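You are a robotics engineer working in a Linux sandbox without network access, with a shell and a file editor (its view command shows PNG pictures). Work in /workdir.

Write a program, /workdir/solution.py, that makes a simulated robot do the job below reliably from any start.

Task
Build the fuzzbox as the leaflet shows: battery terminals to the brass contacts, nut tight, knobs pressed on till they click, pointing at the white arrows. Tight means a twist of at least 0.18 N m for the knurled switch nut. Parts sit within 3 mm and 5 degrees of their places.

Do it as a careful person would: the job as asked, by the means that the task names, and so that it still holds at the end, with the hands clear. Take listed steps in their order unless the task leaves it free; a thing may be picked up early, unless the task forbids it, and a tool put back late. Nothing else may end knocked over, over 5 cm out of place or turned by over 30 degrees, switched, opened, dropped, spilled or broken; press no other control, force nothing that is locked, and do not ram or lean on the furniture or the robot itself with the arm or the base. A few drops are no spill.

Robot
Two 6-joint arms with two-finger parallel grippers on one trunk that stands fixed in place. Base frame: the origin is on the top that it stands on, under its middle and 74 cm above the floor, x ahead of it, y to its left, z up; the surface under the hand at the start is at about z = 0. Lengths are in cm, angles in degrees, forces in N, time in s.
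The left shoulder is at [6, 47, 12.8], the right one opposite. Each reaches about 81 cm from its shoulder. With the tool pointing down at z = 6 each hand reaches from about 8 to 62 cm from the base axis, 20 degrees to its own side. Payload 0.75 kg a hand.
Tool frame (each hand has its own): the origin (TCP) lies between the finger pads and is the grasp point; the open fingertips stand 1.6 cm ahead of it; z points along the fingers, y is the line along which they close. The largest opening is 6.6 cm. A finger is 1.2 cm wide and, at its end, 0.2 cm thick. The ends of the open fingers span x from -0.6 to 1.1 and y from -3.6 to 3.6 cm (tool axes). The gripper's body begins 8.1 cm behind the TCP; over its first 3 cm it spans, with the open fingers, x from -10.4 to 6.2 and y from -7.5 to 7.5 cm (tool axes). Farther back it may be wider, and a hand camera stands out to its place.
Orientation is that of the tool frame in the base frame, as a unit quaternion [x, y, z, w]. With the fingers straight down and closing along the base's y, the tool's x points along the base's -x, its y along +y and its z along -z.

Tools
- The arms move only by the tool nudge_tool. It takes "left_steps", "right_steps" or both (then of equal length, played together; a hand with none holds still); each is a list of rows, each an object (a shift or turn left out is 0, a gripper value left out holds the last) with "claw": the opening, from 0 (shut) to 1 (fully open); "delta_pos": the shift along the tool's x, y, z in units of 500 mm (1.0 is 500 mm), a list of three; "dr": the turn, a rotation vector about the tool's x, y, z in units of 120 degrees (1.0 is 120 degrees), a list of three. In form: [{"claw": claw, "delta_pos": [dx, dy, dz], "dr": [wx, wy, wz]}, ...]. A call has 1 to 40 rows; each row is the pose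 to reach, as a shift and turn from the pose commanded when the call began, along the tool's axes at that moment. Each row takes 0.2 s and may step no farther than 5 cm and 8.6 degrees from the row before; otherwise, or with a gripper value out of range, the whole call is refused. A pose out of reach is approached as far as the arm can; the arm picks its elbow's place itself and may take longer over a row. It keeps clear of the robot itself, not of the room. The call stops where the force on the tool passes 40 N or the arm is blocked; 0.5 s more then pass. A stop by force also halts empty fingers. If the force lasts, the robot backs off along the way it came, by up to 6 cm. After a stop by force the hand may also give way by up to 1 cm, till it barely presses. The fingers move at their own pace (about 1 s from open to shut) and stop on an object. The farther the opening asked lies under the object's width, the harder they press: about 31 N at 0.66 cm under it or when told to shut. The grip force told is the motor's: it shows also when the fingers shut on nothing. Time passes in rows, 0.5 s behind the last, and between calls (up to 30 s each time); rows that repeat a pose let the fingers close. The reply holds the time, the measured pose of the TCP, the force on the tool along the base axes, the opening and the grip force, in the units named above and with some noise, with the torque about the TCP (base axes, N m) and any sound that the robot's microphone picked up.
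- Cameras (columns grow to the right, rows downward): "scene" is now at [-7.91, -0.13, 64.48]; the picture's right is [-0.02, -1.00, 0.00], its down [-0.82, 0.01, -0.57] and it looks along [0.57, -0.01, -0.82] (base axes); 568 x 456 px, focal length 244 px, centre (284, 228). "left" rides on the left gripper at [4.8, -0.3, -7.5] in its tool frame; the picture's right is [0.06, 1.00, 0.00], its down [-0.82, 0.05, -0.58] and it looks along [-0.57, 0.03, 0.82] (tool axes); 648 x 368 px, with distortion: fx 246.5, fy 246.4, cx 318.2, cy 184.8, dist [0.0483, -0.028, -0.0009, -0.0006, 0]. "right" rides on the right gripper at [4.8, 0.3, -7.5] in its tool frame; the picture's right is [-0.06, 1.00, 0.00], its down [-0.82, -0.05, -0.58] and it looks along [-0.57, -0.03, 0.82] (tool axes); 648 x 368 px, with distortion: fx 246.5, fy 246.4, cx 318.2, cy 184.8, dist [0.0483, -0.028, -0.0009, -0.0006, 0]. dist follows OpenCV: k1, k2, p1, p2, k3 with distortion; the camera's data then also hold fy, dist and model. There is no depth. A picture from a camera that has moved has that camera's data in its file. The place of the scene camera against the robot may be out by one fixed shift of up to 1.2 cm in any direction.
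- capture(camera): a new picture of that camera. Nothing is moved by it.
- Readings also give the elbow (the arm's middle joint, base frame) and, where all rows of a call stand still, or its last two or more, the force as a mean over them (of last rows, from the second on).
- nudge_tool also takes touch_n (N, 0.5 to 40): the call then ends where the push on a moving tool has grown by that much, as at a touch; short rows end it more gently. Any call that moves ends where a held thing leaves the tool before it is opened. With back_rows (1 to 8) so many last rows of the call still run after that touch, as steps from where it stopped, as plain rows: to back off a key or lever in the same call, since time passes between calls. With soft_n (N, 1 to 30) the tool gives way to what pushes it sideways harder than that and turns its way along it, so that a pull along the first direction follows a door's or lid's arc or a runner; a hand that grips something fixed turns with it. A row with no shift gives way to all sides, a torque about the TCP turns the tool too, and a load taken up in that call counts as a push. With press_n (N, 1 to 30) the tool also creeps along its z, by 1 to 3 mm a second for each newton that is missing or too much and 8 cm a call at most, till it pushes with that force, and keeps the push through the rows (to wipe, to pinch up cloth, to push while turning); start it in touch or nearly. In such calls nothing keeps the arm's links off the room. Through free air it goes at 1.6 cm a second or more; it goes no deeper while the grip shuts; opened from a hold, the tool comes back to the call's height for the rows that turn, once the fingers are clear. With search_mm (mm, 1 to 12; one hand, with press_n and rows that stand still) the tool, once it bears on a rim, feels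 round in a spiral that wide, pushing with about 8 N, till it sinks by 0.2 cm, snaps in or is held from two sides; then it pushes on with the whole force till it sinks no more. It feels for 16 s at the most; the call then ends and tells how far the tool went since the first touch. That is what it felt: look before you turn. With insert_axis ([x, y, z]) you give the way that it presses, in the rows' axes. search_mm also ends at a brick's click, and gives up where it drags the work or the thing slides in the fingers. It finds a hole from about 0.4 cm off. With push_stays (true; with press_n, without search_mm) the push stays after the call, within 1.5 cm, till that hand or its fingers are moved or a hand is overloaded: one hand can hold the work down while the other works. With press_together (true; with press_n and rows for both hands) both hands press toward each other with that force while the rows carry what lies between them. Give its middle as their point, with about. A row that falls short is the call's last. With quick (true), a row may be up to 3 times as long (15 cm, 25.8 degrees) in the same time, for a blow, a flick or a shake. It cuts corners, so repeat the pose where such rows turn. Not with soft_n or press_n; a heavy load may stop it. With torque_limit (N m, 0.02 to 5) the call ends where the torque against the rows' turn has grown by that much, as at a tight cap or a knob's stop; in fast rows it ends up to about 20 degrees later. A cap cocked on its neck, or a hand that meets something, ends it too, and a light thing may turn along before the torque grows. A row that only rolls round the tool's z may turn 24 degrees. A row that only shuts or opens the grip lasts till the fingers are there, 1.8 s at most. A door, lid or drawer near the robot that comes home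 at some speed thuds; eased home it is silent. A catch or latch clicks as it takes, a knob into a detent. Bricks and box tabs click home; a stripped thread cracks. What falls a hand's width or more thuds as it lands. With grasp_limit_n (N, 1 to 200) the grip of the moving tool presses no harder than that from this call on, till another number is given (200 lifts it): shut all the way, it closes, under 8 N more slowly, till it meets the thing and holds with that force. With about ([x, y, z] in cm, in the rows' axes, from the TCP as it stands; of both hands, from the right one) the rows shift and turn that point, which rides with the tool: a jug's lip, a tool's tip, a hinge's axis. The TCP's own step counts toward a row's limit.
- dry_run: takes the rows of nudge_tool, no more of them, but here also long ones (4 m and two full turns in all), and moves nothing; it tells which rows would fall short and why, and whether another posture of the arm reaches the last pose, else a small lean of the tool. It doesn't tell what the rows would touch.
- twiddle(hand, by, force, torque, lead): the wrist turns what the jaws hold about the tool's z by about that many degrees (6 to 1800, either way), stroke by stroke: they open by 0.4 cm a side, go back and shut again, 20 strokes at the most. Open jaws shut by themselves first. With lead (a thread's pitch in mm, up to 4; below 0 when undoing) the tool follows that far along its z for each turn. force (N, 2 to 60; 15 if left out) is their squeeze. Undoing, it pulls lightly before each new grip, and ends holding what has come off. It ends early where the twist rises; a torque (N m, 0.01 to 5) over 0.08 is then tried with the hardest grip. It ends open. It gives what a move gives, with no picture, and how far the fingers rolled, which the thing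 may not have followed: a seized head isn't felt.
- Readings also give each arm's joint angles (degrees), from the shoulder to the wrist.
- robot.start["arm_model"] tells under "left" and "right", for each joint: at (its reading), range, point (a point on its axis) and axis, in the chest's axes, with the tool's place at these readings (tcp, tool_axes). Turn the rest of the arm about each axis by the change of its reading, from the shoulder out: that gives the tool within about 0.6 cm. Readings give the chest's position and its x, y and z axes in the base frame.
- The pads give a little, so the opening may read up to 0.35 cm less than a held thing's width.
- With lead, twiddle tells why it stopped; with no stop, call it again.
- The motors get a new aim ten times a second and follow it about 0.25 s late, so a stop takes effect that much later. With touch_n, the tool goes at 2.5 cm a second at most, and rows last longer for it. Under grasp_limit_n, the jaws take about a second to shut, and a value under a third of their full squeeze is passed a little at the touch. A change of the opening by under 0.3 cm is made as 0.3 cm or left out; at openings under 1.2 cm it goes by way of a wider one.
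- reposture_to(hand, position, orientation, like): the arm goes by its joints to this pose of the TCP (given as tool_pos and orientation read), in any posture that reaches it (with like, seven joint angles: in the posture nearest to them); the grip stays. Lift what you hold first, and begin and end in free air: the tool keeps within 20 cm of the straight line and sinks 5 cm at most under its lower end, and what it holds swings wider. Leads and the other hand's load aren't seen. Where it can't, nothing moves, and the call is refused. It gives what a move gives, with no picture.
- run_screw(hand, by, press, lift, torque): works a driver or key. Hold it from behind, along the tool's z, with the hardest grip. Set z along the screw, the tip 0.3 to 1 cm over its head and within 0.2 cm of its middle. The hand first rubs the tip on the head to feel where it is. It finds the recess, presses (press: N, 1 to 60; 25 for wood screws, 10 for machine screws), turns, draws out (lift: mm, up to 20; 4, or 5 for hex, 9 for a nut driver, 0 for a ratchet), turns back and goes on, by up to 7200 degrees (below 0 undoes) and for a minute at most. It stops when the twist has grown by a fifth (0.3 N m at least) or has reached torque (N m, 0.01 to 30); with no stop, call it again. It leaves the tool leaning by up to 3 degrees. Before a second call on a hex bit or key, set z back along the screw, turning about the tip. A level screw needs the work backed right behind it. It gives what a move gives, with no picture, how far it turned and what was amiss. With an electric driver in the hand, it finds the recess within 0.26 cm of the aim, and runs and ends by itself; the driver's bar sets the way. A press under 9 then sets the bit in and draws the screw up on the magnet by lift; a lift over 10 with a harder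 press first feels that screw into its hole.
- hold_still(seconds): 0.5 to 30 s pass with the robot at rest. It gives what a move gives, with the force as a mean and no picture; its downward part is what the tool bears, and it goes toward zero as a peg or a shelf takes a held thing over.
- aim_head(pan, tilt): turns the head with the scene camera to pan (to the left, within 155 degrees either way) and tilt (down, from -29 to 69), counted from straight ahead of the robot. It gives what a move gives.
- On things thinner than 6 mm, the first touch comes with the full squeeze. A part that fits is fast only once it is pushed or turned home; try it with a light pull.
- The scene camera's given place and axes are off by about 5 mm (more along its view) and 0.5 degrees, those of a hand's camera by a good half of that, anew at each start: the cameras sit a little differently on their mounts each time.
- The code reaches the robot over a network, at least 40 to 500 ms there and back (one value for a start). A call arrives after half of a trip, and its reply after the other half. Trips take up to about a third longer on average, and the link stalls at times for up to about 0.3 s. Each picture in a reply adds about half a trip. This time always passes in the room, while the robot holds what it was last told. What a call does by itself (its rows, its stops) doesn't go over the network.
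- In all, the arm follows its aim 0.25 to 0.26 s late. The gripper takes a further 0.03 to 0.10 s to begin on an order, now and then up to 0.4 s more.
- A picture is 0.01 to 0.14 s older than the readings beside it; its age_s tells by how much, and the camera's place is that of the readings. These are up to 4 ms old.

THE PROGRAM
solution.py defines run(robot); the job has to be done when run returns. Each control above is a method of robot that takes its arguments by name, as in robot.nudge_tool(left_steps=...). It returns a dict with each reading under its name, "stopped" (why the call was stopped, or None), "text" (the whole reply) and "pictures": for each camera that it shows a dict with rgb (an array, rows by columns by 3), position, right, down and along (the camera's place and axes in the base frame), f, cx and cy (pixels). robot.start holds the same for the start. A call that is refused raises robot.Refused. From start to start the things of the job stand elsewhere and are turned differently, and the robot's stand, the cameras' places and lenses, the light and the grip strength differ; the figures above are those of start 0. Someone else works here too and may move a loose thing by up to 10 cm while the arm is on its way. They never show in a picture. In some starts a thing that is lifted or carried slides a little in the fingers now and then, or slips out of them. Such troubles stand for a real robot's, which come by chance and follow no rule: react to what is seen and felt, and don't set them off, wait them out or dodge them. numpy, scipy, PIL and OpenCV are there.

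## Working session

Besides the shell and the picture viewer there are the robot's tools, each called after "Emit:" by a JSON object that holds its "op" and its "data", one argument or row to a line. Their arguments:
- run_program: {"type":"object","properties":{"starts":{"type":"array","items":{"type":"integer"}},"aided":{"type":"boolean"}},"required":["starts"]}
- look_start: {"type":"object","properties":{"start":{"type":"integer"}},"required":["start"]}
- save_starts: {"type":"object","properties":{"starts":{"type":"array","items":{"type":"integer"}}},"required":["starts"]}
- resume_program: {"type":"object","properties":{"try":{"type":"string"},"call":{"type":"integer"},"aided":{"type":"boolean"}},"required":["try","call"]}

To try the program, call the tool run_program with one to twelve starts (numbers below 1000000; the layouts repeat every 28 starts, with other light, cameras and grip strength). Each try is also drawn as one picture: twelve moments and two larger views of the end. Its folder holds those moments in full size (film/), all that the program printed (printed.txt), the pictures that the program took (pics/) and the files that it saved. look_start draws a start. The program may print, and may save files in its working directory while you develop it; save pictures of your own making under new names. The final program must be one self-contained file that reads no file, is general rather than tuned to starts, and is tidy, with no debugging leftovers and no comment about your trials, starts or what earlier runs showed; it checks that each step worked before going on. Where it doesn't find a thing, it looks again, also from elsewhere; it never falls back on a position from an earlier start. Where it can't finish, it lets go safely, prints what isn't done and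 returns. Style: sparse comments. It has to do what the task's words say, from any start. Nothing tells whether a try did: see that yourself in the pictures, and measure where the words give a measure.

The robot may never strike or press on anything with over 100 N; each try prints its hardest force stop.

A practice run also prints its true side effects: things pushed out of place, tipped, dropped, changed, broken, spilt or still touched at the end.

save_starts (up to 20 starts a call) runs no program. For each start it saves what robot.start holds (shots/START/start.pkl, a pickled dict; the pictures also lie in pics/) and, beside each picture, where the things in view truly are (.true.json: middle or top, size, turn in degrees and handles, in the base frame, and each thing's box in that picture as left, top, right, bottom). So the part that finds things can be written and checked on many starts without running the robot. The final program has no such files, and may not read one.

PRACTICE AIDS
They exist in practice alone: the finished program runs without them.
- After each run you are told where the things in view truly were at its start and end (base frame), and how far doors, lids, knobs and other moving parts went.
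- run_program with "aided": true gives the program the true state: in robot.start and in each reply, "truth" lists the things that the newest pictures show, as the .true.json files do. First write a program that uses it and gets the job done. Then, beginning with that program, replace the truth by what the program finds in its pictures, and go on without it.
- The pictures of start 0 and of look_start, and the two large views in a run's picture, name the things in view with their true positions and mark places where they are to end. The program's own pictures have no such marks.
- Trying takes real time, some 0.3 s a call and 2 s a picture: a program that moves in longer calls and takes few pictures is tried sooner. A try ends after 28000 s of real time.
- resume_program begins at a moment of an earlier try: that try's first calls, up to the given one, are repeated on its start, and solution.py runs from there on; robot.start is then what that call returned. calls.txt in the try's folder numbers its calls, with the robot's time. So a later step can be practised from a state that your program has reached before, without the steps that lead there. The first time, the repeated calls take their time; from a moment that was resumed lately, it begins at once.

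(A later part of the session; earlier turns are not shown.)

```bash
cd /workdir; cat src/6_job.py; cat src/3b_plan.py
```

```text
# ---------------------------------------------------------------- the workplace

MAT_Z = 1.1
DECK = PLATE_TOP + COVER_HEIGHT
PAD = np.array([.33, 0, 1.2])


def gripper_points(opening):
    points = [corner for side in (1, -1) for z in (1.7, 1, .2, -.6, -1.5, -2.5)
              for corner in finger_section(side, opening, z)]
    points += [(x, side * (opening / 2 + y), z) for side in (1, -1) for x in (-2.5, 2) for y, z in ((3, -3), (5, -5))]
    return np.array(points + [(x, y, -8.1) for x in (-10.4, -2, 6.2) for y in (-7.5, 0, 7.5)] + [(6.5, 0, -6)])


def pointer_turn(view, T):
    """How far a knob's white line is turned from where the pose T has it."""
    turns = np.arange(-180, 180, 3)
    line = np.c_[np.zeros(8), np.linspace(.3, .75, 8), np.full(8, 1.7)]
    uv = np.array([view.project(apply(T @ flat(yaw=turn), line)) for turn in turns])
    return turns[(sample(view.image, uv).min(2) * view.shows(uv)).mean(1).argmax()]


def pointer_slant(view, T):
    """The same, finely, for a pose that is nearly right; 0 if the line isn't plainly seen."""
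    along, across, turn = np.linspace(.15, .8, 14), np.linspace(-.34, .34, 35), 0
    for _ in range(3):
        uv = view.project(apply(T, np.stack(np.broadcast_arrays(across, along[:, None], 1.72), -1)))
        grey = sample(view.image, uv).min(2)
        white = np.maximum(grey - .35 * grey.max(1, keepdims=True) - .65 * np.percentile(grey, 20), 0)
        middles = white @ across / np.maximum(white.sum(1), 1e-6)
        slope, aside = np.polyfit(along, middles, 1)
        T, turn = T @ flat(aside, yaw=-np.arctan(slope) / RAD), turn - np.arctan(slope) / RAD
    plain = np.std(middles - slope * along) < .015 and white.max(1).min() > 30 and abs(turn) < 15
    return turn if plain else 0


class Bench:
    """The arms and the parts: where they are, and how the hands get about among them."""

    def __init__(self, robot):
        self.robot, self.belief = robot, Belief()
        self.arms = self.left, self.right = Arm(robot, "left", self.belief), Arm(robot, "right", self.belief)
        self.left.twin, self.right.twin = self.right, self.left
        new = partial(Part, self.belief)
        self.base = new("base", base_model(), (16, 5.8, PIN_TOP), seat=flat())
        self.battery = new("battery", battery_model(), (4.8, 2.6, 1.75), (.15, 0, .85), flat(BATTERY_X, 0, TRAY), 1.4, .28)
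        self.board = new("circuit board", board_model(), (11, 4.4, 2.9), (0, 0, -.25), flat(BOARD_X, 0, POST_TOP), 1, .3)
        self.cover = new("cover", cover_model(), (16, 5.8, COVER_HEIGHT), (0, 0, 2.1), flat(0, 0, PLATE_TOP), 2.1, .25)
        self.nut = new("nut", nut_model(), (2.8, 2.8, 1.2), (0, 0, .7), flat(SWITCH, 0, DECK + THREAD), 1.35, .5)
        self.knobs = [new("knob", knob_model(), (2, 2, 1.7), (0, 0, 1), flat(x, 0, DECK + .1), 1.22, .95) for x in SHAFTS]
        self.parts = [self.base, self.battery, self.board, self.cover, self.nut, *self.knobs]
        self.far_edge, self.scene_shift, self.busy, self.turned = np.inf, np.zeros(2), None, 0.

    # ---- seeing

    def known(self, but=None):
        return [part for part in self.parts if part.local is not None and part is not but]

    def held_by(self, arm):
        return next((part for part in self.parts if part.parent is arm), None)

    def fit(self, view, part, turns=None):
        camera = view.arm.camera()
        view.T = camera.T
        others = [(other.model, other.T) for other in self.known(but=part)]
        return Fit(view, part.model, part.T, self.belief.covariance(camera.inverse() @ part.frame()), others, turns)

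    def track(self, view, part, least=20, share=.55):
        """Measures a part about where it is thought to be; tells whether it was there."""
        fit = self.fit(view, part, [0] if part.round else None)
        there = fit.count >= least and fit.share >= share and fit.surprise < 7
        self.debug(view, part, fit, there)
        if there:
            seen = inv(view.T) @ (self.pointing(view, fit.T) if part in self.knobs else fit.T)
            self.belief.update(view.arm.camera().inverse() @ part.frame(), gap(part.T, fit.T), fit.info)
            view.T = view.arm.camera().T
            if part in self.knobs:
                part.turn(wrap(heading(view.T @ seen) - heading(part.T)))
        return there

    def pointing(self, view, T):
        """A knob's pose, turned to its white line; on a shaft, its top is parallel to the cover."""
        top = inv(self.base.T) @ T @ flat(z=1.7)
        if norm(top[:3, 3] - np.array([(x, 0, DECK + 2) for x in SHAFTS])).min() < 1:
            T = self.base.T @ flat(*top[:3, 3], heading(top)) @ flat(z=-1.7)
        return T @ flat(yaw=pointer_slant(view, T))

    def debug(self, view, part, fit, good):
        pass

    def outermost(self):
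        return next((part for part in (self.cover, self.board) if part.mounted), self.base)

    def track_pedal(self, view, least=30):
        parts = [self.base, self.board] if self.outermost() is self.board else [self.outermost()]
        return any([self.track(view, part, 50 if part is self.cover else least, .65) for part in parts])

    def locate_pedal(self, view):
        """Like track_pedal, allowing for it having been pushed."""
        for doubt in (.03, .3, 1):
            self.may_have_shifted(doubt)
            if self.track_pedal(view, 50):
                return True
        return False

    def may_have_shifted(self, doubt=.12):
        self.base.loosen(spread(doubt, doubt, 0, 0, 0, 7 * doubt))

    def see_fingers(self, view):
        arm = view.arm
        hand = self.belief.frame(arm.mount, arm.mount_error).inverse()
        view.T, view.free[:] = arm.camera().T, True
        fit = Fit(view, fingers_model(arm.opening), arm.T, self.belief.covariance(hand), turns=[0])
        if fit.count > 20 and fit.share > .7:
            self.belief.update(hand, gap(arm.T, fit.T), fit.info)
        view.T = arm.camera().T
        view.hide_fingers(arm.T, arm.opening)

    def rest_height(self, part):
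        return MAT_Z + (1 if part is self.board else 0)

    def lay(self, part, xy, yaw, doubt=1., turn=5.):
        """Takes a part to be lying loose at about this place."""
        slant = 6 if part is self.cover else .4
        part.put(flat(*xy, self.rest_height(part), yaw), spread(doubt, doubt, .05 * slant + .04, slant, slant, turn))

    def unclaimed(self, part, spots):
        def claimed(xy):
            return any(other.distance([(*xy, other.T[2, 3] + .5)])[0] < .3 for other in self.known(but=part)
                       if other.size[0] >= part.size[0] and not isinstance(other.parent, Arm))
        return [(xy, yaw) for xy, yaw in spots if not claimed(xy)]

    def overview(self, level=1.1):
        for arm in self.arms:
            self.park(arm)
        view = View(self.robot.capture(camera="scene")["pictures"]["scene"])
        view.T[:2, 3] += self.scene_shift
        return Plan(view, MAT_Z + level)

    def spot_pedal(self):
        """Finds the pedal roughly, from above."""
        top = self.outermost()
        plan = self.overview(top.seat[2, 3] + (2.6 if top is self.cover else 1.1))
        spots = plan.spots(top.name, plan.far_edge())
        if not spots:
            raise Trouble("the pedal's base is not in sight")
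        (xy, yaw), was = spots[0], -90 if self.base.local is None else heading(self.base.T)
        there = flat(*xy, MAT_Z + .32, was + wrap(2 * (yaw - was)) / 2) @ flat(-top.seat[0, 3])
        self.base.put(there, spread(1, 1, .12, .1, .1, 3))

    def survey(self):
        """Finds the loose parts roughly, from above."""
        plan = self.overview()
        self.far_edge = plan.far_edge()
        loose = [part for part in self.parts[1:] if part.parent is None]
        for part in loose:
            part.local = None
        for part in sorted(loose, key=lambda part: -part.size[0]):
            spots = self.unclaimed(part, plan.spots(part.name, self.far_edge))
            if part in self.knobs:
                spots = sorted(spots[:sum(knob.local is None for knob in self.knobs)], key=lambda spot: -spot[0][1])
            for xy, yaw in spots[:1]:
                self.lay(part, xy, yaw)

    def guesses(self, part, xy, yaw):
        """The places, headings and turns about them to try for a part that shows as a patch."""
        if part.long:
            return [(apply(flat(*xy, yaw=yaw), (x, 0, 0))[:2], yaw + turn, None) for x in (0, -3, 3) for turn in (0, 180)]
        if part.round:
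            return [(xy, yaw, [0])]
        return [(xy, yaw + turn, range(-40, 50, 10)) for turn in (0, 90, 180, 270)]

    def recognise(self, view, part):
        """Finds a loose part anywhere near where it was, whichever way it is turned."""
        was, fits = (part.T[:2, 3], heading(part.T)), []
        spots = self.unclaimed(part, Plan(view, self.rest_height(part) + part.size[2] * .6).spots(part.name))
        for spot in sorted(spots, key=lambda spot: norm(spot[0] - was[0]))[:2] + [was]:
            for xy, yaw, turns in self.guesses(part, *spot):
                self.lay(part, xy, yaw, 1 if part.long else .6, 8 if part.long else 90)
                fits.append(self.fit(view, part, turns))
            best = max(fits, key=lambda fit: fit.merit)
            if best.share > .75 and best.count > 25:
                break
        self.lay(part, best.T[:2, 3], heading(best.T), .5, 4)
        if part in self.knobs:
            self.lay(part, best.T[:2, 3], heading(best.T) + pointer_turn(view, best.T), .5, 6)
        return self.track(view, part, 25)

    # ---- moving

    def clearance(self, hand, opening, but=None, loose_only=False):
        points = apply(hand, gripper_points(opening))
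        others = [other for other in self.known(but) if not isinstance(other.parent, Arm)]
        room = [other.distance(points).min() for other in others
                if not (loose_only and self.base in (other, other.parent) and other not in self.knobs)]
        return min(room + [(self.far_edge + .5 * points[:, 2] - points[:, 0]).min()])

    def ceiling(self, start, end, radius, but=None):
        """The top of the tallest thing within radius of a level line."""
        line = np.linspace(start[:3, 3], end[:3, 3], 30)
        tops = [MAT_Z]
        for other in self.known(but):
            line[:, 2] = other.T[2, 3] + .5
            if not isinstance(other.parent, Arm) and other.distance(line).min() < radius:
                tops.append(other.corners()[:, 2].max())
            if other is self.base and norm(line - apply(other.T, (SWITCH, 0, .5))).min() < radius + 1.5:
                tops.append(other.T[2, 3] + BUTTON_TOP)
        return max(tops)

    def safe_levels(self, arm, start, goal):
        """The two poses, each raised till the hand and its load clear the things between them."""
        held = self.held_by(arm)
        points = gripper_points(arm.opening)[:8]
        if held:
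            points = np.vstack([points, apply(inv(arm.T), held.corners())])
        level = self.ceiling(start, goal, max(5., norm(points[:, :2]).max() + 1.5)) + 1.2
        for T in (start, goal):
            for _ in range(2):
                lift = level - apply(T, points)[:, 2].min()
                T = arm.leaned(raised(T, lift)) if lift > .1 else T
            yield T

    def travel(self, arm, goal, **options):
        """Up as far as the things on the way call for, across, and down to the goal."""
        self.take_turn(arm)
        ends = arm.T, goal
        arm.move(*[T for T, end in zip(self.safe_levels(arm, *ends), ends) if T[2, 3] > end[2, 3] + .3], goal, **options)

    def park(self, arm):
        side, empty = 1 if arm is self.left else -1, self.held_by(arm) is None
        home = hand_down((27, 35 * side, 20 if empty else 12), -30 * side)
        if norm(arm.T[:3, 3] - home[:3, 3]) > 4:
            self.busy = arm
            self.travel(arm, home, pace=1.3 if empty else 1)
        if self.busy is arm:
            self.busy = None

    def take_turn(self, arm):
        if self.busy not in (None, arm):
            self.park(self.busy)
        self.busy = arm

    def nearer_arm(self, point):
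        return min(self.arms, key=lambda arm: norm(point[:2] - arm.pivots[0, :2]))

    def look_at(self, arm, point, distance, yaw, back=-1.):
        out = arm.outward(point)
        for turn, pitch in [(yaw, 0), (yaw, 12), (yaw, -12), (out, 0), (out, 15), (out, 30), (out + 180, -15)]:
            hand = hand_down(point, turn, pitch) @ pose((back, 0, -distance))
            if arm.reaches(hand) and self.clearance(hand, FULLY_OPEN) > 1:
                self.take_turn(arm)
                self.travel(arm, hand)
                if arm.opening < FULLY_OPEN - .3:
                    arm.grip(FULLY_OPEN)
                return arm.look()
        raise Trouble(f"the {arm.side} hand can't get to look at {np.round(point)}")

    def calibrate(self):
        """Lets each hand see the base from several sides."""
        self.robot.aim_head(pan=3, tilt=57)
        self.spot_pedal()
        rough = self.base.T[:2, 3]
        for arm, side in ((self.right, 1), (self.left, -1)):
            seen = 0
            for yaw, pitch, distance in ((30, 20, 14), (-50, -15, 9), (0, 5, 9), (85, 20, 9)):
                hand = hand_down(self.base.T[:3, 3] + (0, -side, 1), side * yaw, pitch) @ pose((-1, 0, -distance))
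                if arm.reaches(hand):
                    self.take_turn(arm)
                    arm.move(hand)
                    view = arm.look()
                    self.see_fingers(view)
                    seen += self.track(view, self.base, 60)
            if seen < 2:
                raise Trouble(f"the {arm.side} hand doesn't see the base")
        self.scene_shift = self.base.T[:2, 3] - rough

    def find_pedal(self, arm):
        """Finds the pedal anew, with the help of an empty hand."""
        self.spot_pedal()
        middle = apply(self.base.T, (0, 0, DECK))
        if not any(self.locate_pedal(self.look_at(arm, middle, 11, yaw)) for yaw in (0, arm.outward(middle))):
            raise Trouble("the pedal is not in sight")


class Plan:
    """A view laid out as seen from above, in which things are told apart by colour and size."""

    CELL, CORNER, SHAPE = .2, np.array([2., -46.]), (300, 480)

    def __init__(self, view, level):
        cells = np.moveaxis(np.indices(self.SHAPE), 0, -1)
        points = np.dstack([self.CORNER + self.CELL * cells, np.full(self.SHAPE, level)])
        seen = apply(inv(view.T), points)
        uv = view.pixels(seen)
        self.shown = view.shows(uv) & (seen[..., 2] > .5 * norm(seen))
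        tones = tone(cv2.GaussianBlur(sample(view.image, uv), (0, 0), .6))
        bluish = self.shown & (tones[..., 1] < -.2) & (tones[..., 2] < .2) & (tones[..., 0] > 3.8)
        if bluish.sum() > 500:
            tones += TONE[PAINT["mat"]] - np.median(tones[bluish], 0)
        self.light, self.warm, self.green = np.moveaxis(tones, -1, 0)
        matted = self.shown & (abs(self.warm - TONE[PAINT["mat"], 1]) < .24) & (abs(self.green - .05) < .14)
        self.mat = np.zeros(self.SHAPE, np.uint8)
        pieces = [piece for piece in self.pieces(matted, 5) if len(piece) > 1000]
        if pieces:
            fill_hull(self.mat, np.vstack(pieces)[:, ::-1])
        around = cv2.medianBlur(np.clip(40 * self.light, 0, 255).astype(np.uint8), 41) / 40
        self.light = self.light - around
        self.dark = (self.light < -.4) & (self.warm > -.45)
        self.odd = (cv2.erode(self.mat, np.ones((5, 5), np.uint8)) > 0) & (~matted | self.dark)

    @staticmethod
    def pieces(mask, least_width=2, join=1):
        mask = cv2.morphologyEx(mask.astype(np.uint8), cv2.MORPH_CLOSE, np.ones((join, join), np.uint8))
        count, labels = cv2.connectedComponents(cv2.morphologyEx(mask, cv2.MORPH_OPEN, np.ones((least_width,) * 2)))
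        return [np.argwhere(labels == i) for i in range(1, count)]

    def patches(self, name):
        coloured = {"cover": (self.warm > .9) & (self.green < .27),
                    "battery": (self.warm > .4) & (self.green > .28),
                    "circuit board": (self.warm < .3) & (self.green > .35)}
        if name in coloured:
            return self.pieces(coloured[name] & self.shown, 3, 7)
        taken = np.zeros(self.SHAPE, np.uint8)
        for other in coloured:
            for cells in self.patches(other):
                if len(cells) > 100:
                    fill_hull(taken, cells[:, ::-1])
        mask = self.odd | self.dark & (name == "knob")
        return self.pieces(mask & self.shown & (cv2.dilate(taken, np.ones((7, 7), np.uint8)) == 0), 4, 5)

    def spots(self, name, far_edge=np.inf):
        """Middle and long direction of each patch that may be the named thing, likeliest first."""
        area, spots = {"base": 100, "cover": 110, "circuit board": 45, "battery": 10, "nut": 8, "knob": 4}[name], []
        for cells in self.patches(name):
            xy = self.CORNER + self.CELL * cells
            middle, (width, length), angle = cv2.minAreaRect(xy.astype(np.float32))
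            misfit = abs(np.log(len(cells) * self.CELL ** 2 / area))
            if name in ("nut", "knob"):
                at = tuple(cells.T)
                misfit += max(0, abs(np.log((length + .2) / (width + .2))) - .4) + .6 * (1 - self.mat[at].mean())
                misfit += 2 * (np.median(self.warm[at]) > .3)
                misfit += .8 * ((np.percentile(self.light[at], 20) < -.27) != (name == "knob"))
            if misfit < 1.3 and middle[0] < far_edge:
                spots.append((misfit, np.array(middle), angle + 90 * (length > width)))
        return [spot[1:] for spot in sorted(spots, key=lambda spot: spot[0])]

    def far_edge(self):
        return self.CORNER[0] + self.CELL * np.flatnonzero(self.mat.sum(1) > 50).max(initial=0)
```

```bash
cd /workdir; cat src/1_geom.py src/2_models.py
```

```text
"""Builds the fuzzbox: battery, circuit board, cover, switch nut and three knobs.

Lengths are in cm and angles in degrees. Parts are found by colour, then measured by fitting the
edges of small solid models to the hand cameras' pictures. One Kalman filter holds the parts' poses
and the errors of the arms and cameras, so that every picture also calibrates the robot.
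"""
from functools import partial

import cv2
import numpy as np
from scipy.spatial.transform import Rotation

RAD = np.pi / 180


class Trouble(Exception):
    pass


# ---------------------------------------------------------------- poses

def rot(v):
    return Rotation.from_rotvec(v, degrees=True).as_matrix()


def rotvec(R):
    return Rotation.from_matrix(R).as_rotvec(degrees=True)


def pose(p=(0, 0, 0), R=np.eye(3)):
    T = np.eye(4)
    T[:3, 3], T[:3, :3] = p, R
    return T


def flat(x=0, y=0, z=0, yaw=0):
    return pose((x, y, z), rot([0, 0, yaw]))


def hand_down(p, yaw, pitch=0):
    """Tool pose with the fingers down; at yaw 0 the camera is on the robot's side."""
    return pose(p, rot([0, 0, yaw]) @ rot([0, 180 - pitch, 0]))


def raised(T, height):
    return pose((0, 0, height)) @ T


def inv(T):
    return pose(-T[:3, :3].T @ T[:3, 3], T[:3, :3].T)


def apply(T, points):
    return np.asarray(points, float) @ T[:3, :3].T + T[:3, 3]


def bump(T, step):
    return T @ pose(step[:3], rot(step[3:]))


def gap(A, B):
    """The step, in the axes of A, that bumps A to B."""
    D = inv(A) @ B
    return np.r_[D[:3, 3], rotvec(D[:3, :3])]


def adjoint(T):
    """Turns a small step of T's parent frame into the step that T makes in its own axes."""
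    R, p = T[:3, :3], T[:3, 3]
    A = np.zeros((6, 6))
    A[:3, :3] = A[3:, 3:] = R.T
    A[:3, 3:] = R.T @ np.cross(p, np.eye(3)) * RAD
    return A


def heading(T):
    return np.arctan2(T[1, 0], T[0, 0]) / RAD


def tilt(T):
    return np.arccos(np.clip(T[2, 2], -1, 1)) / RAD


def wrap(angle):
    return (angle + 180) % 360 - 180


def norm(v):
    return np.linalg.norm(v, axis=-1)


def unit(v):
    return v / np.maximum(norm(v), 1e-9)[..., None]


def spread(*sigmas):
    return np.diag(np.square(sigmas, dtype=float))


# ---------------------------------------------------------------- solid models

def tone(rgb):
    """Log brightness and two log colour ratios: a colour cast only shifts them."""
    r, g, b = np.moveaxis(np.log(np.asarray(rgb, np.float32) + 12), -1, 0)
    return np.stack([(r + g + b) / 3, r - b, g - (r + b) / 2], -1)


# typical colour, spread of brightness, spread of hue
PAINTS = {
    "any": ((128, 128, 128), 9, 9),
    "mat": ((72, 105, 138), .3, .08),
    "wood": ((190, 160, 120), .35, .1),
    "plate": ((150, 138, 132), .6, .08),
    "black": ((33, 31, 32), .35, .2),
    "blue": ((30, 42, 110), .4, .15),
    "brass": ((160, 115, 40), .6, .15),
    "steel": ((130, 125, 122), 1.2, .2),
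    "tin": ((140, 125, 112), .5, .1),
    "mirror": ((128, 128, 128), 9, 9),
    "green": ((25, 78, 35), .35, .15),
    "orange": ((235, 115, 40), .3, .15),
    "yellow": ((225, 200, 55), .35, .15),
    "white": ((235, 230, 225), .2, .08),
    "finger": ((40, 36, 35), .35, 2),
    "light": ((140, 140, 140), .4, 2),
}
PAINT = {name: i for i, name in enumerate(PAINTS)}
TONE = tone([colour for colour, _, _ in PAINTS.values()])
TONE_VAR = np.square([(light, hue, .7 * hue) for _, light, hue in PAINTS.values()])


def line_points(ends):
    points, tangents = [], []
    for a, b in ends:
        n = int(norm(b - a) / .16 + .513) + 1
        points.append(a + (b - a) * ((np.arange(n) + .5) / n)[:, None])
        tangents.append(np.tile(unit(b - a), (n, 1)))
    return np.vstack(points), np.vstack(tangents)


class Solid:
    """A convex body between two level polygons, both given anticlockwise."""

    def __init__(self, paint, low, high, edges=True):
        self.paint, self.edges = PAINT[paint], edges
        self.low, self.high = low, high = np.array(low, float), np.array(high, float)
        self.z = low[0, 2], high[0, 2]
        self.thin = self.z[1] - self.z[0] < .05
        sides = unit(np.cross(np.roll(low, -1, 0) - low, high - low))
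        self.normals = np.vstack([sides, [0, 0, 1], [0, 0, -1]])
        self.offsets = np.r_[(sides * low).sum(1), self.z[1], -self.z[0]]
        self.points, self.tangents = self.rims()

    def rims(self):
        ends = list(zip(self.high, np.roll(self.high, -1, 0)))
        if not self.thin:
            ends += [*zip(self.low, np.roll(self.low, -1, 0)), *zip(self.low, self.high)]
        return line_points(ends)

    def outline(self, eye):
        return self.points, self.tangents


class Cone(Solid):
    def __init__(self, paint, x, y, r0, r1, z0, z1, edges=True):
        self.axis, self.radii = np.array([x, y], float), (r0, r1)
        angles = np.linspace(0, 2 * np.pi, 24 if r0 > .6 else 14, endpoint=False)
        grow = 2 / (1 + np.cos(angles[1] / 2))
        super().__init__(paint, self.ring(grow * r0, z0, angles), self.ring(grow * r1, z1, angles), edges)

    def ring(self, r, z, angles):
        return np.c_[self.axis + r * np.c_[np.cos(angles), np.sin(angles)], np.full(len(angles), z)]

    def rims(self):
        points, tangents = [], []
        for r, z in list(zip(self.radii, self.z))[int(self.thin):]:
            angles = np.linspace(0, 2 * np.pi, int(r * 41.3) + 6, endpoint=False)
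            points.append(self.ring(r, z, angles))
            tangents.append(np.c_[-np.sin(angles), np.cos(angles), 0 * angles])
        return np.vstack(points), np.vstack(tangents)

    def outline(self, eye):
        if self.thin:
            return self.points, self.tangents
        (r0, r1), (z0, z1), away = self.radii, self.z, eye[:2] - self.axis
        cosine = (r0 + (r1 - r0) * (eye[2] - z0) / (z1 - z0)) / max(norm(away), 1e-6)
        angles = np.arctan2(away[1], away[0]) + np.array([1, -1]) * np.arccos(np.clip(cosine, -1, 1))
        points, tangents = line_points(zip(self.ring(r0, z0, angles), self.ring(r1, z1, angles)))
        return np.vstack([self.points, points]), np.vstack([self.tangents, tangents])


def oblong(x0, x1, y0, y1, z):
    (x0, x1), (y0, y1) = sorted((x0, x1)), sorted((y0, y1))
    return [(x0, y0, z), (x1, y0, z), (x1, y1, z), (x0, y1, z)]


def box(paint, x0, x1, y0, y1, z0, z1, edges=True):
    return Solid(paint, oblong(x0, x1, y0, y1, z0), oblong(x0, x1, y0, y1, z1), edges)


def decal(paint, corners, z):
    return Solid(paint, [(x, y, z) for x, y in corners], [(x, y, z + .005) for x, y in corners])


# Each part has its origin under its middle. On the base, +x is the switch's end and +y the arrows' side.
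PLATE_TOP, POST_TOP, PIN_TOP, BUTTON_TOP, COVER_HEIGHT = .3, 2.12, 3.12, 5.63, 3.4
SHAFTS, SWITCH = (-5.6, -2.2, 1.2), 5.6
BOARD_X, BATTERY_X, TRAY = -1.9, -2.5, .62
THREAD, PITCH = .58, .1


def base_model():
    model = [box("mat", -8, 8, -2.9, 2.9, 0, PLATE_TOP - .02, edges=False),
             box("plate", -8, 8, -2.9, 2.9, PLATE_TOP - .02, PLATE_TOP),
             box("blue", SWITCH - .87, SWITCH + .87, -.87, .87, PLATE_TOP, 3.375),
             Cone("steel", SWITCH, 0, .6, .6, 3.375, 4.65),
             Cone("steel", SWITCH, 0, .4, .4, 4.65, 5.15),
             Cone("steel", SWITCH, 0, .5, .5, 5.15, BUTTON_TOP - .12),
             Cone("steel", SWITCH, 0, .5, .35, BUTTON_TOP - .12, BUTTON_TOP),
             box("black", .03, .3, -1.67, 1.67, PLATE_TOP, 1.11),
             box("black", -5.28, -5, -1.41, 1.41, PLATE_TOP, 1.59)]
    for side in (1, -1):
        model += [box("black", -1.06, .3, side * 1.41, side * 1.67, PLATE_TOP, 1.11),
                  box("black", -5.28, -3.91, side * 1.41, side * 1.67, PLATE_TOP, 1.11),
                  box("brass", -5.45, -5.01, side * .17, side * 1.1, .69, 2)]
        for end in (1, -1):
            model += [Cone("any", BOARD_X + end * 4.9, side * 1.6, .42, .42, PLATE_TOP, POST_TOP, edges=False),
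                      box("any", end * 7.1, end * 7.7, side * 2, side * 2.6, PLATE_TOP, .8, edges=False)]
        model.append(Cone("any", BOARD_X + side * 4.9, 1.6, .22, .15, POST_TOP, PIN_TOP, edges=False))
    return model


def battery_model():
    return [box("yellow", -2.05, 2.4, -1.3, 1.3, 0, 1.67),
            Solid("yellow", oblong(-2.05, 2.4, -1.3, 1.3, 1.67), oblong(-1.97, 2.32, -1.22, 1.22, 1.75)),
            box("black", -1.97, -.68, -1.24, 1.24, 1.75, 1.755),
            box("any", -2.4, -2.05, -1, 1, .45, 1.3, edges=False),
            box("any", -.5, 2.05, -1.05, 1.05, 1.75, 1.755, edges=False)]


def board_model():
    model = [box("green", -5.5, 5.5, -2.2, 2.2, 0, .16)]
    for x in np.subtract(SHAFTS, BOARD_X):
        model += [Cone("any", x, 0, .8, .8, .16, 1.14, edges=False),
                  Cone("tin", x, 0, .8, .8, 1.14, 1.17),
                  Cone("brass", x, 0, .4, .4, 1.17, 1.67),
                  Cone("steel", x, 0, .29, .29, 1.67, 2.55),
                  Cone("steel", x, 0, .29, .15, 2.55, 2.9)]
    return model + [Cone("any", x, -.85, .3, .3, .16, 1, edges=False) for x in (-2, 1.45, 4.7)]


def cover_model():
    top, shoulder = COVER_HEIGHT, COVER_HEIGHT - .15
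    model = [box("orange", -8, 8, -2.9, 2.9, 0, shoulder),
             Solid("orange", oblong(-8, 8, -2.9, 2.9, shoulder), oblong(-7.85, 7.85, -2.75, 2.75, top)),
             Cone("any", SWITCH, 0, .65, .65, top, top + .005, edges=False)]
    for x in SHAFTS:
        model += [Cone("any", x, 0, .48, .48, top, top + .005, edges=False),
                  decal("white", [(x, 1.2), (x + .48, 2.25), (x - .48, 2.25)], top)]
    return model


def nut_model():
    return [Cone("any", 0, 0, 1.32, 1.32, 0, 1.19, edges=False),
            Cone("mirror", 0, 0, 1.33, 1.33, 1.19, 1.2),
            Cone("any", 0, 0, .645, .645, 1.2, 1.205)]


def knob_model():
    return [Cone("black", 0, 0, 1, .89, 0, 1.7), box("white", -.115, .115, 0, .92, 1.7, 1.71)]


def finger_section(side, opening, z):
    """Corners of a finger's cross section at height z of the tool frame."""
    x0, x1, y0, y1 = np.array([-.127, .866, -.025, .1]) + (1.7 - z) * np.array([-.362, .224, .102, .39])
    return oblong(x0, x1, side * (opening / 2 + y0), side * (opening / 2 + y1), z)


def fingers_model(opening):
    model = [box("light", -90, 90, -90, 90, 30, 31, edges=False)]
    for side in (1, -1):
        model += [Solid("finger", finger_section(side, opening, -1.4), finger_section(side, opening, 1.7)),
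                  box("any", -3, 4, side * (opening / 2 - .2), side * (opening / 2 + 3), -5, -1.3, edges=False)]
    return model


def cast(scene, eye, rays):
    """Distance to, and paint of, the first solid along each ray."""
    nearest, paint = np.full(len(rays), np.inf), np.zeros(len(rays), int)
    for model, T in scene:
        origin, directions = apply(inv(T), eye), (rays @ T[:3, :3]).T
        for solid in model:
            slope = solid.normals @ directions
            t = (solid.offsets - solid.normals @ origin)[:, None] / np.where(abs(slope) < 1e-9, 1e-9, slope)
            enter, leave = np.where(slope < 0, t, -np.inf).max(0), np.where(slope < 0, np.inf, t).min(0)
            hit = (enter < leave) & (enter > 0) & (enter < nearest)
            nearest[hit], paint[hit] = enter[hit], solid.paint
    return nearest, paint
```

```bash
cd /workdir; cat src/3_vision.py src/4_belief.py; cat dev/sum.sh dev/full.py dev/hooks.py dev/cp.py dev/rec.py dev/build.py
```

```text
# ---------------------------------------------------------------- pictures

def sample(image, uv):
    grid = uv.astype(np.float32).reshape(len(uv), -1, 2)
    values = cv2.remap(image, grid[..., 0], grid[..., 1], cv2.INTER_LINEAR, borderMode=cv2.BORDER_REPLICATE)
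    return values.reshape(*uv.shape[:-1], -1)


def fill_hull(mask, uv):
    cv2.fillConvexPoly(mask, cv2.convexHull(np.round(uv).astype(np.int32)), 1)


def camera_pose(picture):
    axes = np.array([picture["right"], picture["down"], picture["along"]]).T
    return pose(picture["position"], Rotation.from_matrix(axes).as_matrix())


class View:
    def __init__(self, picture):
        self.image = picture["rgb"].astype(np.float32)
        self.tone = tone(cv2.GaussianBlur(self.image, (0, 0), .7))
        self.focal = np.array([picture["f"], picture.get("fy", picture["f"])])
        self.centre = np.array([picture["cx"], picture["cy"]])
        self.distortion = np.array(picture.get("dist", np.zeros(5)), float)
        self.T = camera_pose(picture)
        self.free = np.ones(self.image.shape[:2], bool)

    def pixels(self, points):
        u, v = np.moveaxis(points[..., :2] / np.maximum(points[..., 2:], .3), -1, 0)
        k1, k2, p1, p2, k3 = self.distortion
        r2 = np.minimum(u * u + v * v, 3)
        radial = 1 + r2 * (k1 + r2 * (k2 + r2 * k3))
        return self.centre + self.focal * np.stack([u * radial + 2 * p1 * u * v + p2 * (r2 + 2 * u * u),
                                                    v * radial + 2 * p2 * u * v + p1 * (r2 + 2 * v * v)], -1)

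    def project(self, points):
        return self.pixels(apply(inv(self.T), points))

    def rays(self, uv):
        K = np.array([[self.focal[0], 0, self.centre[0]], [0, self.focal[1], self.centre[1]], [0, 0, 1]])
        xy = cv2.undistortPoints(np.array(uv, float).reshape(-1, 1, 2), K, self.distortion).reshape(-1, 2)
        return np.c_[xy, np.ones(len(xy))] @ self.T[:3, :3].T

    def on_level(self, uv, z):
        rays = self.rays(uv)
        return self.T[:3, 3] + rays * (z - self.T[2, 3]) / np.minimum(rays[:, 2:], -1e-3)

    def shows(self, uv):
        size = np.array(self.free.shape[::-1])
        i = np.clip(np.round(uv).astype(int), 0, size - 1)
        return ((uv > 3) & (uv < size - 4)).all(-1) & self.free[i[..., 1], i[..., 0]]

    def hide_fingers(self, hand, opening):
        mask = np.zeros(self.free.shape, np.uint8)
        for side in (1, -1):
            wedge = finger_section(side, opening, 1.7) + finger_section(side, opening, -4.6)
            root = [(x, side * y, z) for x, z in ((1.8, -2.4), (-2.4, -4.6)) for y in (opening / 2 + .7, 12)]
            for corners in (wedge, root):
                fill_hull(mask, self.project(apply(hand, corners)))
        self.free = cv2.dilate(mask, np.ones((9, 9), np.uint8)) == 0


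class Edges:
    """The edge points of a model that a view should show, with the colour step across each."""

    def __init__(self, view, model, T, others, spacing=2.5):
        eye, to_camera = view.T[:3, 3], inv(view.T) @ T
        solids = [solid for solid in model if solid.edges]
        outlines = [solid.outline(apply(inv(T), eye)) for solid in solids]
        points, tangents = (np.vstack(column) for column in zip(*outlines))
        own = np.repeat([solid.paint for solid in solids], [len(p) for p, _ in outlines])
        seen = apply(to_camera, points)
        uv = view.pixels(seen)
        along = view.pixels(seen + .01 * tangents @ to_camera[:3, :3].T) - uv
        index = np.flatnonzero((seen[:, 2] > 2) & view.shows(uv) & (norm(along) * seen[:, 2] > .002 * view.focal[0]))

        world = apply(T, points[index])
        depth, rays = norm(world - eye), unit(world - eye)
        across = unit(np.cross(rays, tangents[index] @ T[:3, :3].T))
        probes = rays + np.array([-2.4, -.6, .6, 2.4])[:, None, None] / view.focal[0] * across
        hit, paint = (a.reshape(4, -1) for a in cast([(model, T), *others], eye, probes.reshape(-1, 3)))
        paint[np.isinf(hit)] = PAINT["mat"]
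        a, b, nearest = paint[1], paint[2], hit[1:3].min(0)
        step = TONE[b] - TONE[a]
        weights = step / (TONE_VAR[a] + TONE_VAR[b])
        contrast = (weights * step).sum(1)
        shiny = (a == PAINT["mirror"]) != (b == PAINT["mirror"])
        keep = np.flatnonzero((paint[0] == a) & (paint[3] == b) & ((contrast > 1.4) | shiny) & (abs(nearest - depth) < .3)
                              & ((a == own[index]) | (b == own[index])))
        cells = np.round(uv[index[keep]] / spacing).astype(int) @ [1, 1000] + (a[keep] * 30 + b[keep]) * 10 ** 6
        keep = keep[np.unique(cells, return_index=True)[1]]

        self.view, self.index = view, index[keep]
        self.points, self.uv = points[self.index], uv[self.index]
        self.weights, self.shiny = weights[keep] / np.maximum(contrast[keep, None], 1), shiny[keep]
        normals = unit(along[self.index] @ [[0, 1], [-1, 0]])
        outward = ((view.project(world[keep] + .01 * across[keep]) - self.uv) * normals).sum(1)
        self.normals = normals * np.sign(outward)[:, None]

    def rise(self, steps):
        """How much of the expected colour step there is; at a mirror's rim any step counts."""
        return np.where(self.shiny[:, None], 1.2 * norm(steps), (steps * self.weights[:, None]).sum(2))

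    def profiles(self, image, uv, reach):
        offsets = np.arange(-reach, reach + .25, .5)
        line = uv[:, None] + offsets[:, None] * self.normals[:, None]
        sideways = (self.normals @ [[0, 1], [-1, 0]])[:, None]
        return offsets, sum(sample(image, line + k * sideways) for k in (-1, 0, 1)) / 3

    def measure(self, reach):
        """How far along its normal each edge lies in the picture, and whether it is there at all."""
        offsets, tones = self.profiles(self.view.tone, self.uv, reach + 1.5)
        rise, offsets = self.rise(tones[:, 6:] - tones[:, :-6]), offsets[3:-3]
        peaks = np.zeros_like(rise)
        peaks[:, 1:-1] = rise[:, 1:-1] * (rise[:, 1:-1] >= rise[:, :-2]) * (rise[:, 1:-1] > rise[:, 2:])
        best = np.argmax(np.minimum(peaks, .9) * np.exp(-.5 * (offsets / reach) ** 2), 1)
        shift = offsets[best]
        for _ in range(2):
            _, colours = self.profiles(self.view.image, self.uv + shift[:, None] * self.normals, 2.25)
            before = colours[:, :2].mean(1)
            jump = colours[:, -2:].mean(1) - before
            past = ((colours.mean(1) - before) * jump).sum(1) / np.maximum((jump * jump).sum(1), 1)
            shift = shift + np.clip(5 * (.5 - past), -1, 1)
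        clear = (peaks[np.arange(len(best)), best] > .2) & (norm(jump) > 10)
        return shift, clear & self.view.shows(self.uv + shift[:, None] * self.normals)

    def linearise(self, T):
        to_camera = inv(self.view.T) @ T
        seen = apply(to_camera, self.points)
        uv = self.view.pixels(seen)
        slope = np.stack([((self.view.pixels(seen + .01 * axis) - uv) * self.normals).sum(1) / .01
                          for axis in to_camera[:3, :3].T], 1)
        return ((uv - self.uv) * self.normals).sum(1), np.c_[slope, np.cross(self.points, slope) * RAD]


class Fit:
    """The pose of a model that best fits a view's edges and a prior pose with covariance."""

    def __init__(self, view, model, prior, covariance, others=(), turns=None):
        self.T, self.info = prior, np.zeros((6, 6))
        self.count = self.share = self.merit = self.surprise = 0
        stiffness = np.linalg.inv(covariance)
        edges = Edges(view, model, prior, others, spacing=5)
        if len(edges.uv) < 6:
            return
        slope = edges.linearise(prior)[1]
        doubt = np.sqrt(np.percentile(((slope @ covariance) * slope).sum(1), 80))
        if turns is None:
            step = min(10, 5 / RAD / (np.ptp(edges.uv, axis=0).max() / 2))
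            count = int(2.5 * np.sqrt(covariance[5, 5]) / step + .5)
            turns = step * np.arange(-count, count + 1)
        if doubt > 1.5 or len(turns) > 1:
            self.search(view, model, others, stiffness, np.clip(3 * doubt, 8, 90), turns)
        for reach in (6, 4, 2.5, 2.5):
            edges = Edges(view, model, self.T, others)
            if len(edges.uv) < 8:
                return
            shift, clear = edges.measure(reach)
            for scale in np.maximum(1.3 * reach / np.array([1, 2, 3, 3]), 1.7):
                now, slope = edges.linearise(self.T)
                miss = shift - now
                weight = clear * np.maximum(1 - (miss / scale) ** 2, 0) ** 2
                weight *= 4 / max(1, weight.sum() / 40)
                info = slope.T @ (slope * weight[:, None])
                pull = slope.T @ (weight * miss) - stiffness @ gap(prior, self.T)
                self.T = bump(self.T, np.linalg.solve(info + stiffness, pull))
        self.edges, self.found, self.info = edges, clear & (abs(miss) < 1.2), info
        self.count, self.share, self.merit = self.found.sum(), self.found.mean(), (self.found - .4).sum()
        step = gap(prior, self.T)
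        self.surprise = np.sqrt(step @ stiffness @ step)

    def search(self, view, model, others, stiffness, reach, turns):
        steps = 2. * np.arange(-(reach // 2), reach // 2 + 1)
        shifts = np.stack(np.meshgrid(steps, steps), -1).reshape(-1, 2)
        soft, prior, best = cv2.GaussianBlur(view.tone, (0, 0), 1), self.T, -1
        for turn in turns:
            T = prior @ flat(yaw=turn)
            edges = Edges(view, model, T, others, spacing=5)
            if len(edges.uv) < 6:
                continue
            uv, across = edges.uv[:, None] + shifts, 2 * edges.normals[:, None]
            rise = edges.rise(sample(soft, uv + across) - sample(soft, uv - across))
            score = (np.clip(rise, -.1, .6) * view.shows(uv)).mean(0) * (1 - .15 * (norm(shifts) / reach) ** 2)
            if score.max() > best:
                best, slope = score.max(), edges.linearise(T)[1]
                weighted = slope.T * 4 / len(slope)
                pull = weighted @ edges.normals @ shifts[score.argmax()]
                self.T = bump(T, np.linalg.solve(weighted @ slope + stiffness, pull))


# ---------------------------------------------------------------- estimation

FULLY_OPEN = 6.6


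class Frame:
    """A pose with its derivative by the filter's state."""

    def __init__(self, T, slope):
        self.T, self.slope = T, slope

    def __matmul__(self, other):
        return Frame(self.T @ other.T, adjoint(other.T) @ self.slope + other.slope)

    def inverse(self):
        T = inv(self.T)
        return Frame(T, -adjoint(T) @ self.slope)


class Belief:
    SIZE = 120
    MODEL_ERROR = spread(.015, .015, .03, .15, .15, .1)

    def __init__(self):
        self.x, self.P, self.used = np.zeros(self.SIZE), np.zeros((self.SIZE, self.SIZE)), 0

    def add(self, covariance):
        slot = slice(self.used, self.used + 6)
        self.used += 6
        self.reset(slot, covariance)
        return slot

    def reset(self, slot, covariance):
        self.x[slot], self.P[slot], self.P[:, slot] = 0, 0, 0
        self.P[slot, slot] = covariance

    def fade(self, slot, keep, sigmas):
        self.x[slot] *= keep
        self.P[slot] *= keep[:, None]
        self.P[:, slot] *= keep
        self.P[slot, slot] += np.diag((1 - keep ** 2) * sigmas ** 2)

    def frame(self, T, slot):
        return Frame(bump(T, self.x[slot]), np.eye(self.SIZE)[slot])

    def covariance(self, frame):
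        return frame.slope @ self.P @ frame.slope.T + spread(.004, .004, .004, .03, .03, .03)

    def update(self, frame, step, info):
        """Takes in a fit that moved a frame by step, with the information that its picture gave."""
        S = self.covariance(frame)
        soften = np.linalg.inv(np.eye(6) + info @ self.MODEL_ERROR)
        pull, info = soften @ (info @ step + np.linalg.solve(S, step)), soften @ info
        cross = self.P @ frame.slope.T
        gain = cross @ np.linalg.inv(np.eye(6) + info @ S)
        self.x += gain @ pull
        self.P -= gain @ info @ cross.T
        self.P = (self.P + self.P.T) / 2


class Part:
    """A thing whose pose is kept against its parent: the room, a hand or the base."""

    def __init__(self, belief, name, model, size, grip=None, seat=None, entry=0., slack=0.):
        """grip: where the pads take it; seat: its place on the base; entry, slack: how far above that it can catch."""
        self.belief, self.name, self.model, self.size = belief, name, model, np.array(size, float)
        self.grip, self.seat, self.entry, self.slack = grip, seat, entry, slack
        self.round, self.long = size[0] == size[1], size[0] > 10
        self.opening = min(FULLY_OPEN, size[1] + 1.3)
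        self.origin, self.mounted = None, False
        self.slot, self.parent, self.local = belief.add(np.zeros((6, 6))), None, None

    def put(self, local, covariance, parent=None):
        self.parent, self.local = parent, local
        self.belief.reset(self.slot, covariance)

    def loosen(self, covariance):
        self.belief.P[self.slot, self.slot] += covariance

    def turn(self, angle):
        self.belief.x[self.slot][5] += angle

    def frame(self):
        own = self.belief.frame(self.local, self.slot)
        return own if self.parent is None else self.parent.frame() @ own

    @property
    def T(self):
        return self.frame().T

    @property
    def relative(self):
        return bump(self.local, self.belief.x[self.slot])

    def corners(self):
        x, y, z = self.size
        return apply(self.T, oblong(-x / 2, x / 2, -y / 2, y / 2, 0) + oblong(-x / 2, x / 2, -y / 2, y / 2, z))

    def distance(self, points):
        local = apply(inv(self.T), points) - [0, 0, self.size[2] / 2]
        if self.round:
            local[:, 0], local[:, 1] = norm(local[:, :2]), 0
        outside = abs(local) - self.size / 2
        return norm(np.maximum(outside, 0)) + np.minimum(outside.max(1), 0)


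#!/bin/bash
# sum.sh RUN [start]
for d in $(ls -d /workdir/runs/$(printf %03d $1)_start${2:-*} | sort -V); do f=$d/dev.txt; [ -f $f ] || f=$d/printed.txt; echo "== $(basename $d)"; 
awk '/^\[[0-9]+\]/{n=$1} /^trouble/{printf "%s %s; ",n,substr($0,10,45)} /^LOWER/{if($0~/False/){i=index($0,"off ["); split(substr($0,i+5),a," "); printf "%s %s-miss@%s; ",n,$2,a[3]}} /^CHECKPOINT/{printf "%s:%s ",$2,$4} /^turned|^nut height|^MISS knob/{printf "%s; ",$0} END{print ""}' $f; done
import builtins as _bi
_lines=[]
def print(*a): _lines.append(' '.join(map(str,a)))
def run(robot):
    robot=Rec(robot); t0=_tm.process_time()
    try:
        j=restore(robot,RESUME) if RESUME else fresh(robot)
        j.build()
    except Exception:
        import traceback; print(traceback.format_exc()); _bi.print('EXC',traceback.format_exc().strip().split('\n')[-1][:100])
    finally:
        robot.save(); print('cpu',_tm.process_time()-t0); open('dev.txt','w').write('\n'.join(_lines)+'\n')
        _bi.print('; '.join(l[9:45] for l in _lines if l.startswith('trouble'))[:300])
np.set_printoptions(precision=2,suppress=True,linewidth=200)
def _debug(self, view, part, fit, good):
    rb=self.robot
    print(f"  [{rb.n}] {view.arm.side} {part.name} {'ok ' if good else 'BAD'} n={fit.count} sh={fit.share:.2f} su={fit.surprise:.1f} {gap(part.T,fit.T)}")
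    uv=view.project(apply(fit.T,fit.edges.points)) if hasattr(fit,'edges') else np.zeros((0,2))
    rb.note(kind='fit',part=part.name,idx=self.parts.index(part),side=view.arm.side,good=good,uv=uv.astype(np.float32),found=getattr(fit,'found',[]),rel=inv(view.T)@fit.T,prior=inv(view.T)@part.T,info=fit.info,q=view.arm.q,way=view.arm.way,cam=view.T,hand=view.arm.T,opening=view.arm.opening,parent=getattr(part.parent,'side',getattr(part.parent,'name',None)),base=self.base.T,count=fit.count,share=fit.share,surprise=fit.surprise,all=[None if p.local is None else p.T for p in self.parts])
Bench.debug=_debug
Job.debug_miss=lambda self,part,miss: print('MISS',part.name,miss)
Job.stage=lambda self,name: checkpoint(self,name)
_J=[]
_move=Arm.move
def _mv(self,*stops,**k):
    q0,way0=self.q,self.way
    try: return _move(self,*stops,**k)
    finally:
        r=self.robot.last
        e=self.T[:3,3]-stops[-1][:3,3]; a=rotvec(self.T[:3,:3]@stops[-1][:3,:3].T); h=_J[-1].held_by(self) if _J else None
        off=_J[-1].offset(h) if h else None
        print(f"[{self.robot.n}] t={r.get('clock',0):.1f} {self.side[0].upper()}{'t' if k.get('touching') else 's' if k.get('sinking') else ' '} {stops[-1][:3,3]} y{wrap(heading(stops[-1])-180):.0f} err {e} {a.round(1)} f {self.force} w {self.opening}",f"off {off}" if h and norm(off[:3])<4 else '',r.get('stopped') or '',r.get('heard') or '')
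        self.robot.note(kind='move',side=self.side,q0=q0,q=self.q,way0=way0,way=self.way,aim=self.solve(self.sent,self.q),err=np.r_[e,a],clock=r.get('clock'),force=self.force,trim=self.trim.copy(),opts=k)
Arm.move=_mv
def _wrapm(cls,name,fmt):
    f=getattr(cls,name)
    def g(self,*a,**k):
        r=f(self,*a,**k); print(fmt(self,a,k,r)); return r
    setattr(cls,name,g)
_wrapm(Arm,'grip',lambda s,a,k,r:f"[{s.robot.n}] {s.side[0].upper()} grip {a[0]:.1f} -> {s.opening} f {s.force} {s.robot.last.get('stopped') or ''} {s.robot.last.get('heard') or ''}")
_wrapm(Arm,'roll',lambda s,a,k,r:f"[{s.robot.n}] {s.side[0].upper()} roll {a[0]:.0f} -> {s.wrist_roll(s.T):.0f} tw {s.twist} w {s.opening} z {s.T[2,3]:.2f} f {s.force} {r or ''} {s.robot.last.get('heard') or ''}")
_wrapm(Arm,'resync',lambda s,a,k,r:f"[{s.robot.n}] {s.side[0].upper()} RESYNC {s.T[:3,3]}")
_wrapm(Job,'lower',lambda s,a,k,r:f"LOWER {a[0].name} {r} off {s.offset(a[0])}")
_wrapm(Job,'check_hold',lambda s,a,k,r:f"  hold {a[0].name} pad at {apply(inv(a[0].relative),PAD)-a[0].grip} up {a[0].relative[:3,2]}")
def checkpoint(j,name):
    rb=j.robot; j.robot=None
    for a in j.arms: a.robot=None
    d=dict(belief=j.belief.__dict__,job={k:v for k,v in j.__dict__.items() if isinstance(v,(np.ndarray,float,int,bool))},busy=getattr(j.busy,'side',None),
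      arms=[{k:v for k,v in a.__dict__.items() if k not in('belief','robot','twin')} for a in j.arms],
      parts=[({k:v for k,v in p.__dict__.items() if k not in('belief','parent','model')},getattr(p.parent,'side',None if p.parent is None else 'base')) for p in j.parts],start=j._start,n=rb.n)
    _pk.dump(d,open(f'cp_{name}.pkl','wb')); j.robot=rb
    for a in j.arms: a.robot=rb
    print('CHECKPOINT',name,'call',rb.n,'base',j.base.T[:3,3],'%.1f'%heading(j.base.T))
def restore(robot,path):
    d=_pk.load(open(path,'rb')); now=robot.start; robot.start=d['start']; j=Job(robot); j._start=d['start']; robot.start=now
    j.belief.__dict__.update(d['belief']); j.__dict__.update(d['job']); w={'left':j.left,'right':j.right,'base':j.base,None:None}
    for a,s in zip(j.arms,d['arms']): a.__dict__.update(s)
    for p,(l,pa) in zip(j.parts,d['parts']): p.__dict__.update(l); p.parent=w[pa]
    j.busy=w[d['busy']]; robot.n=d.get('n',28); _J.append(j); return j
def fresh(robot):
    j=Job(robot); j._start={**robot.start,'pictures':{k:{**p,'rgb':None} for k,p in robot.start['pictures'].items()}}; _J.append(j); return j
def short(r): return ' | '.join(l for l in r['text'].split('\n') if not l.startswith(('chest','head','left_elbow','right_elbow')))
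import pickle as _pk, time as _tm
class Rec:
    """dev only: records every call"""
    def __init__(s, robot):
        s._r=robot; s.start=robot.start; s.Refused=robot.Refused; s.log=[dict(name='start',args={},reply=s._pack(robot.start))]; s.n=0
    def _pack(s,r):
        r=dict(r); r['pictures']={k:{**p,'rgb':cv2.imencode('.png',p['rgb'])[1]} for k,p in r.get('pictures',{}).items()}
        return r
    def __getattr__(s,name):
        if name.startswith('_'): raise AttributeError(name)
        def call(**k):
            s.n+=1
            r=getattr(s._r,name)(**k); s.log.append(dict(name=name,args=k,reply=s._pack(r),n=s.n)); s.last=r; return r
        return call
    def note(s,**k): s.log.append(dict(name='note',n=s.n,**k))
    def save(s): _pk.dump(s.log,open('log.pkl','wb'))
import glob,sys
src=''.join(open(f).read() for f in sorted(glob.glob('/workdir/src/[0-9]*.py')))
open('/workdir/dev/sol.py','w').write(src)
tail=sys.argv[1:]; extra=''
if tail:
    resume=None
    if ':' in tail[-1]:
        n,name=tail.pop().split(':'); resume=glob.glob(f'/workdir/runs/{int(n):03d}_*/cp_{name}.pkl')[0]
    extra=f'\nRESUME={resume!r}\n'+''.join('\n\n'+open(f'/workdir/dev/{t}.py').read() for t in ['rec','hooks','cp']+tail)
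open('/workdir/solution.py','w').write(src.rstrip()+'\n'+extra)
compile(src+extra,'solution.py','exec')
```

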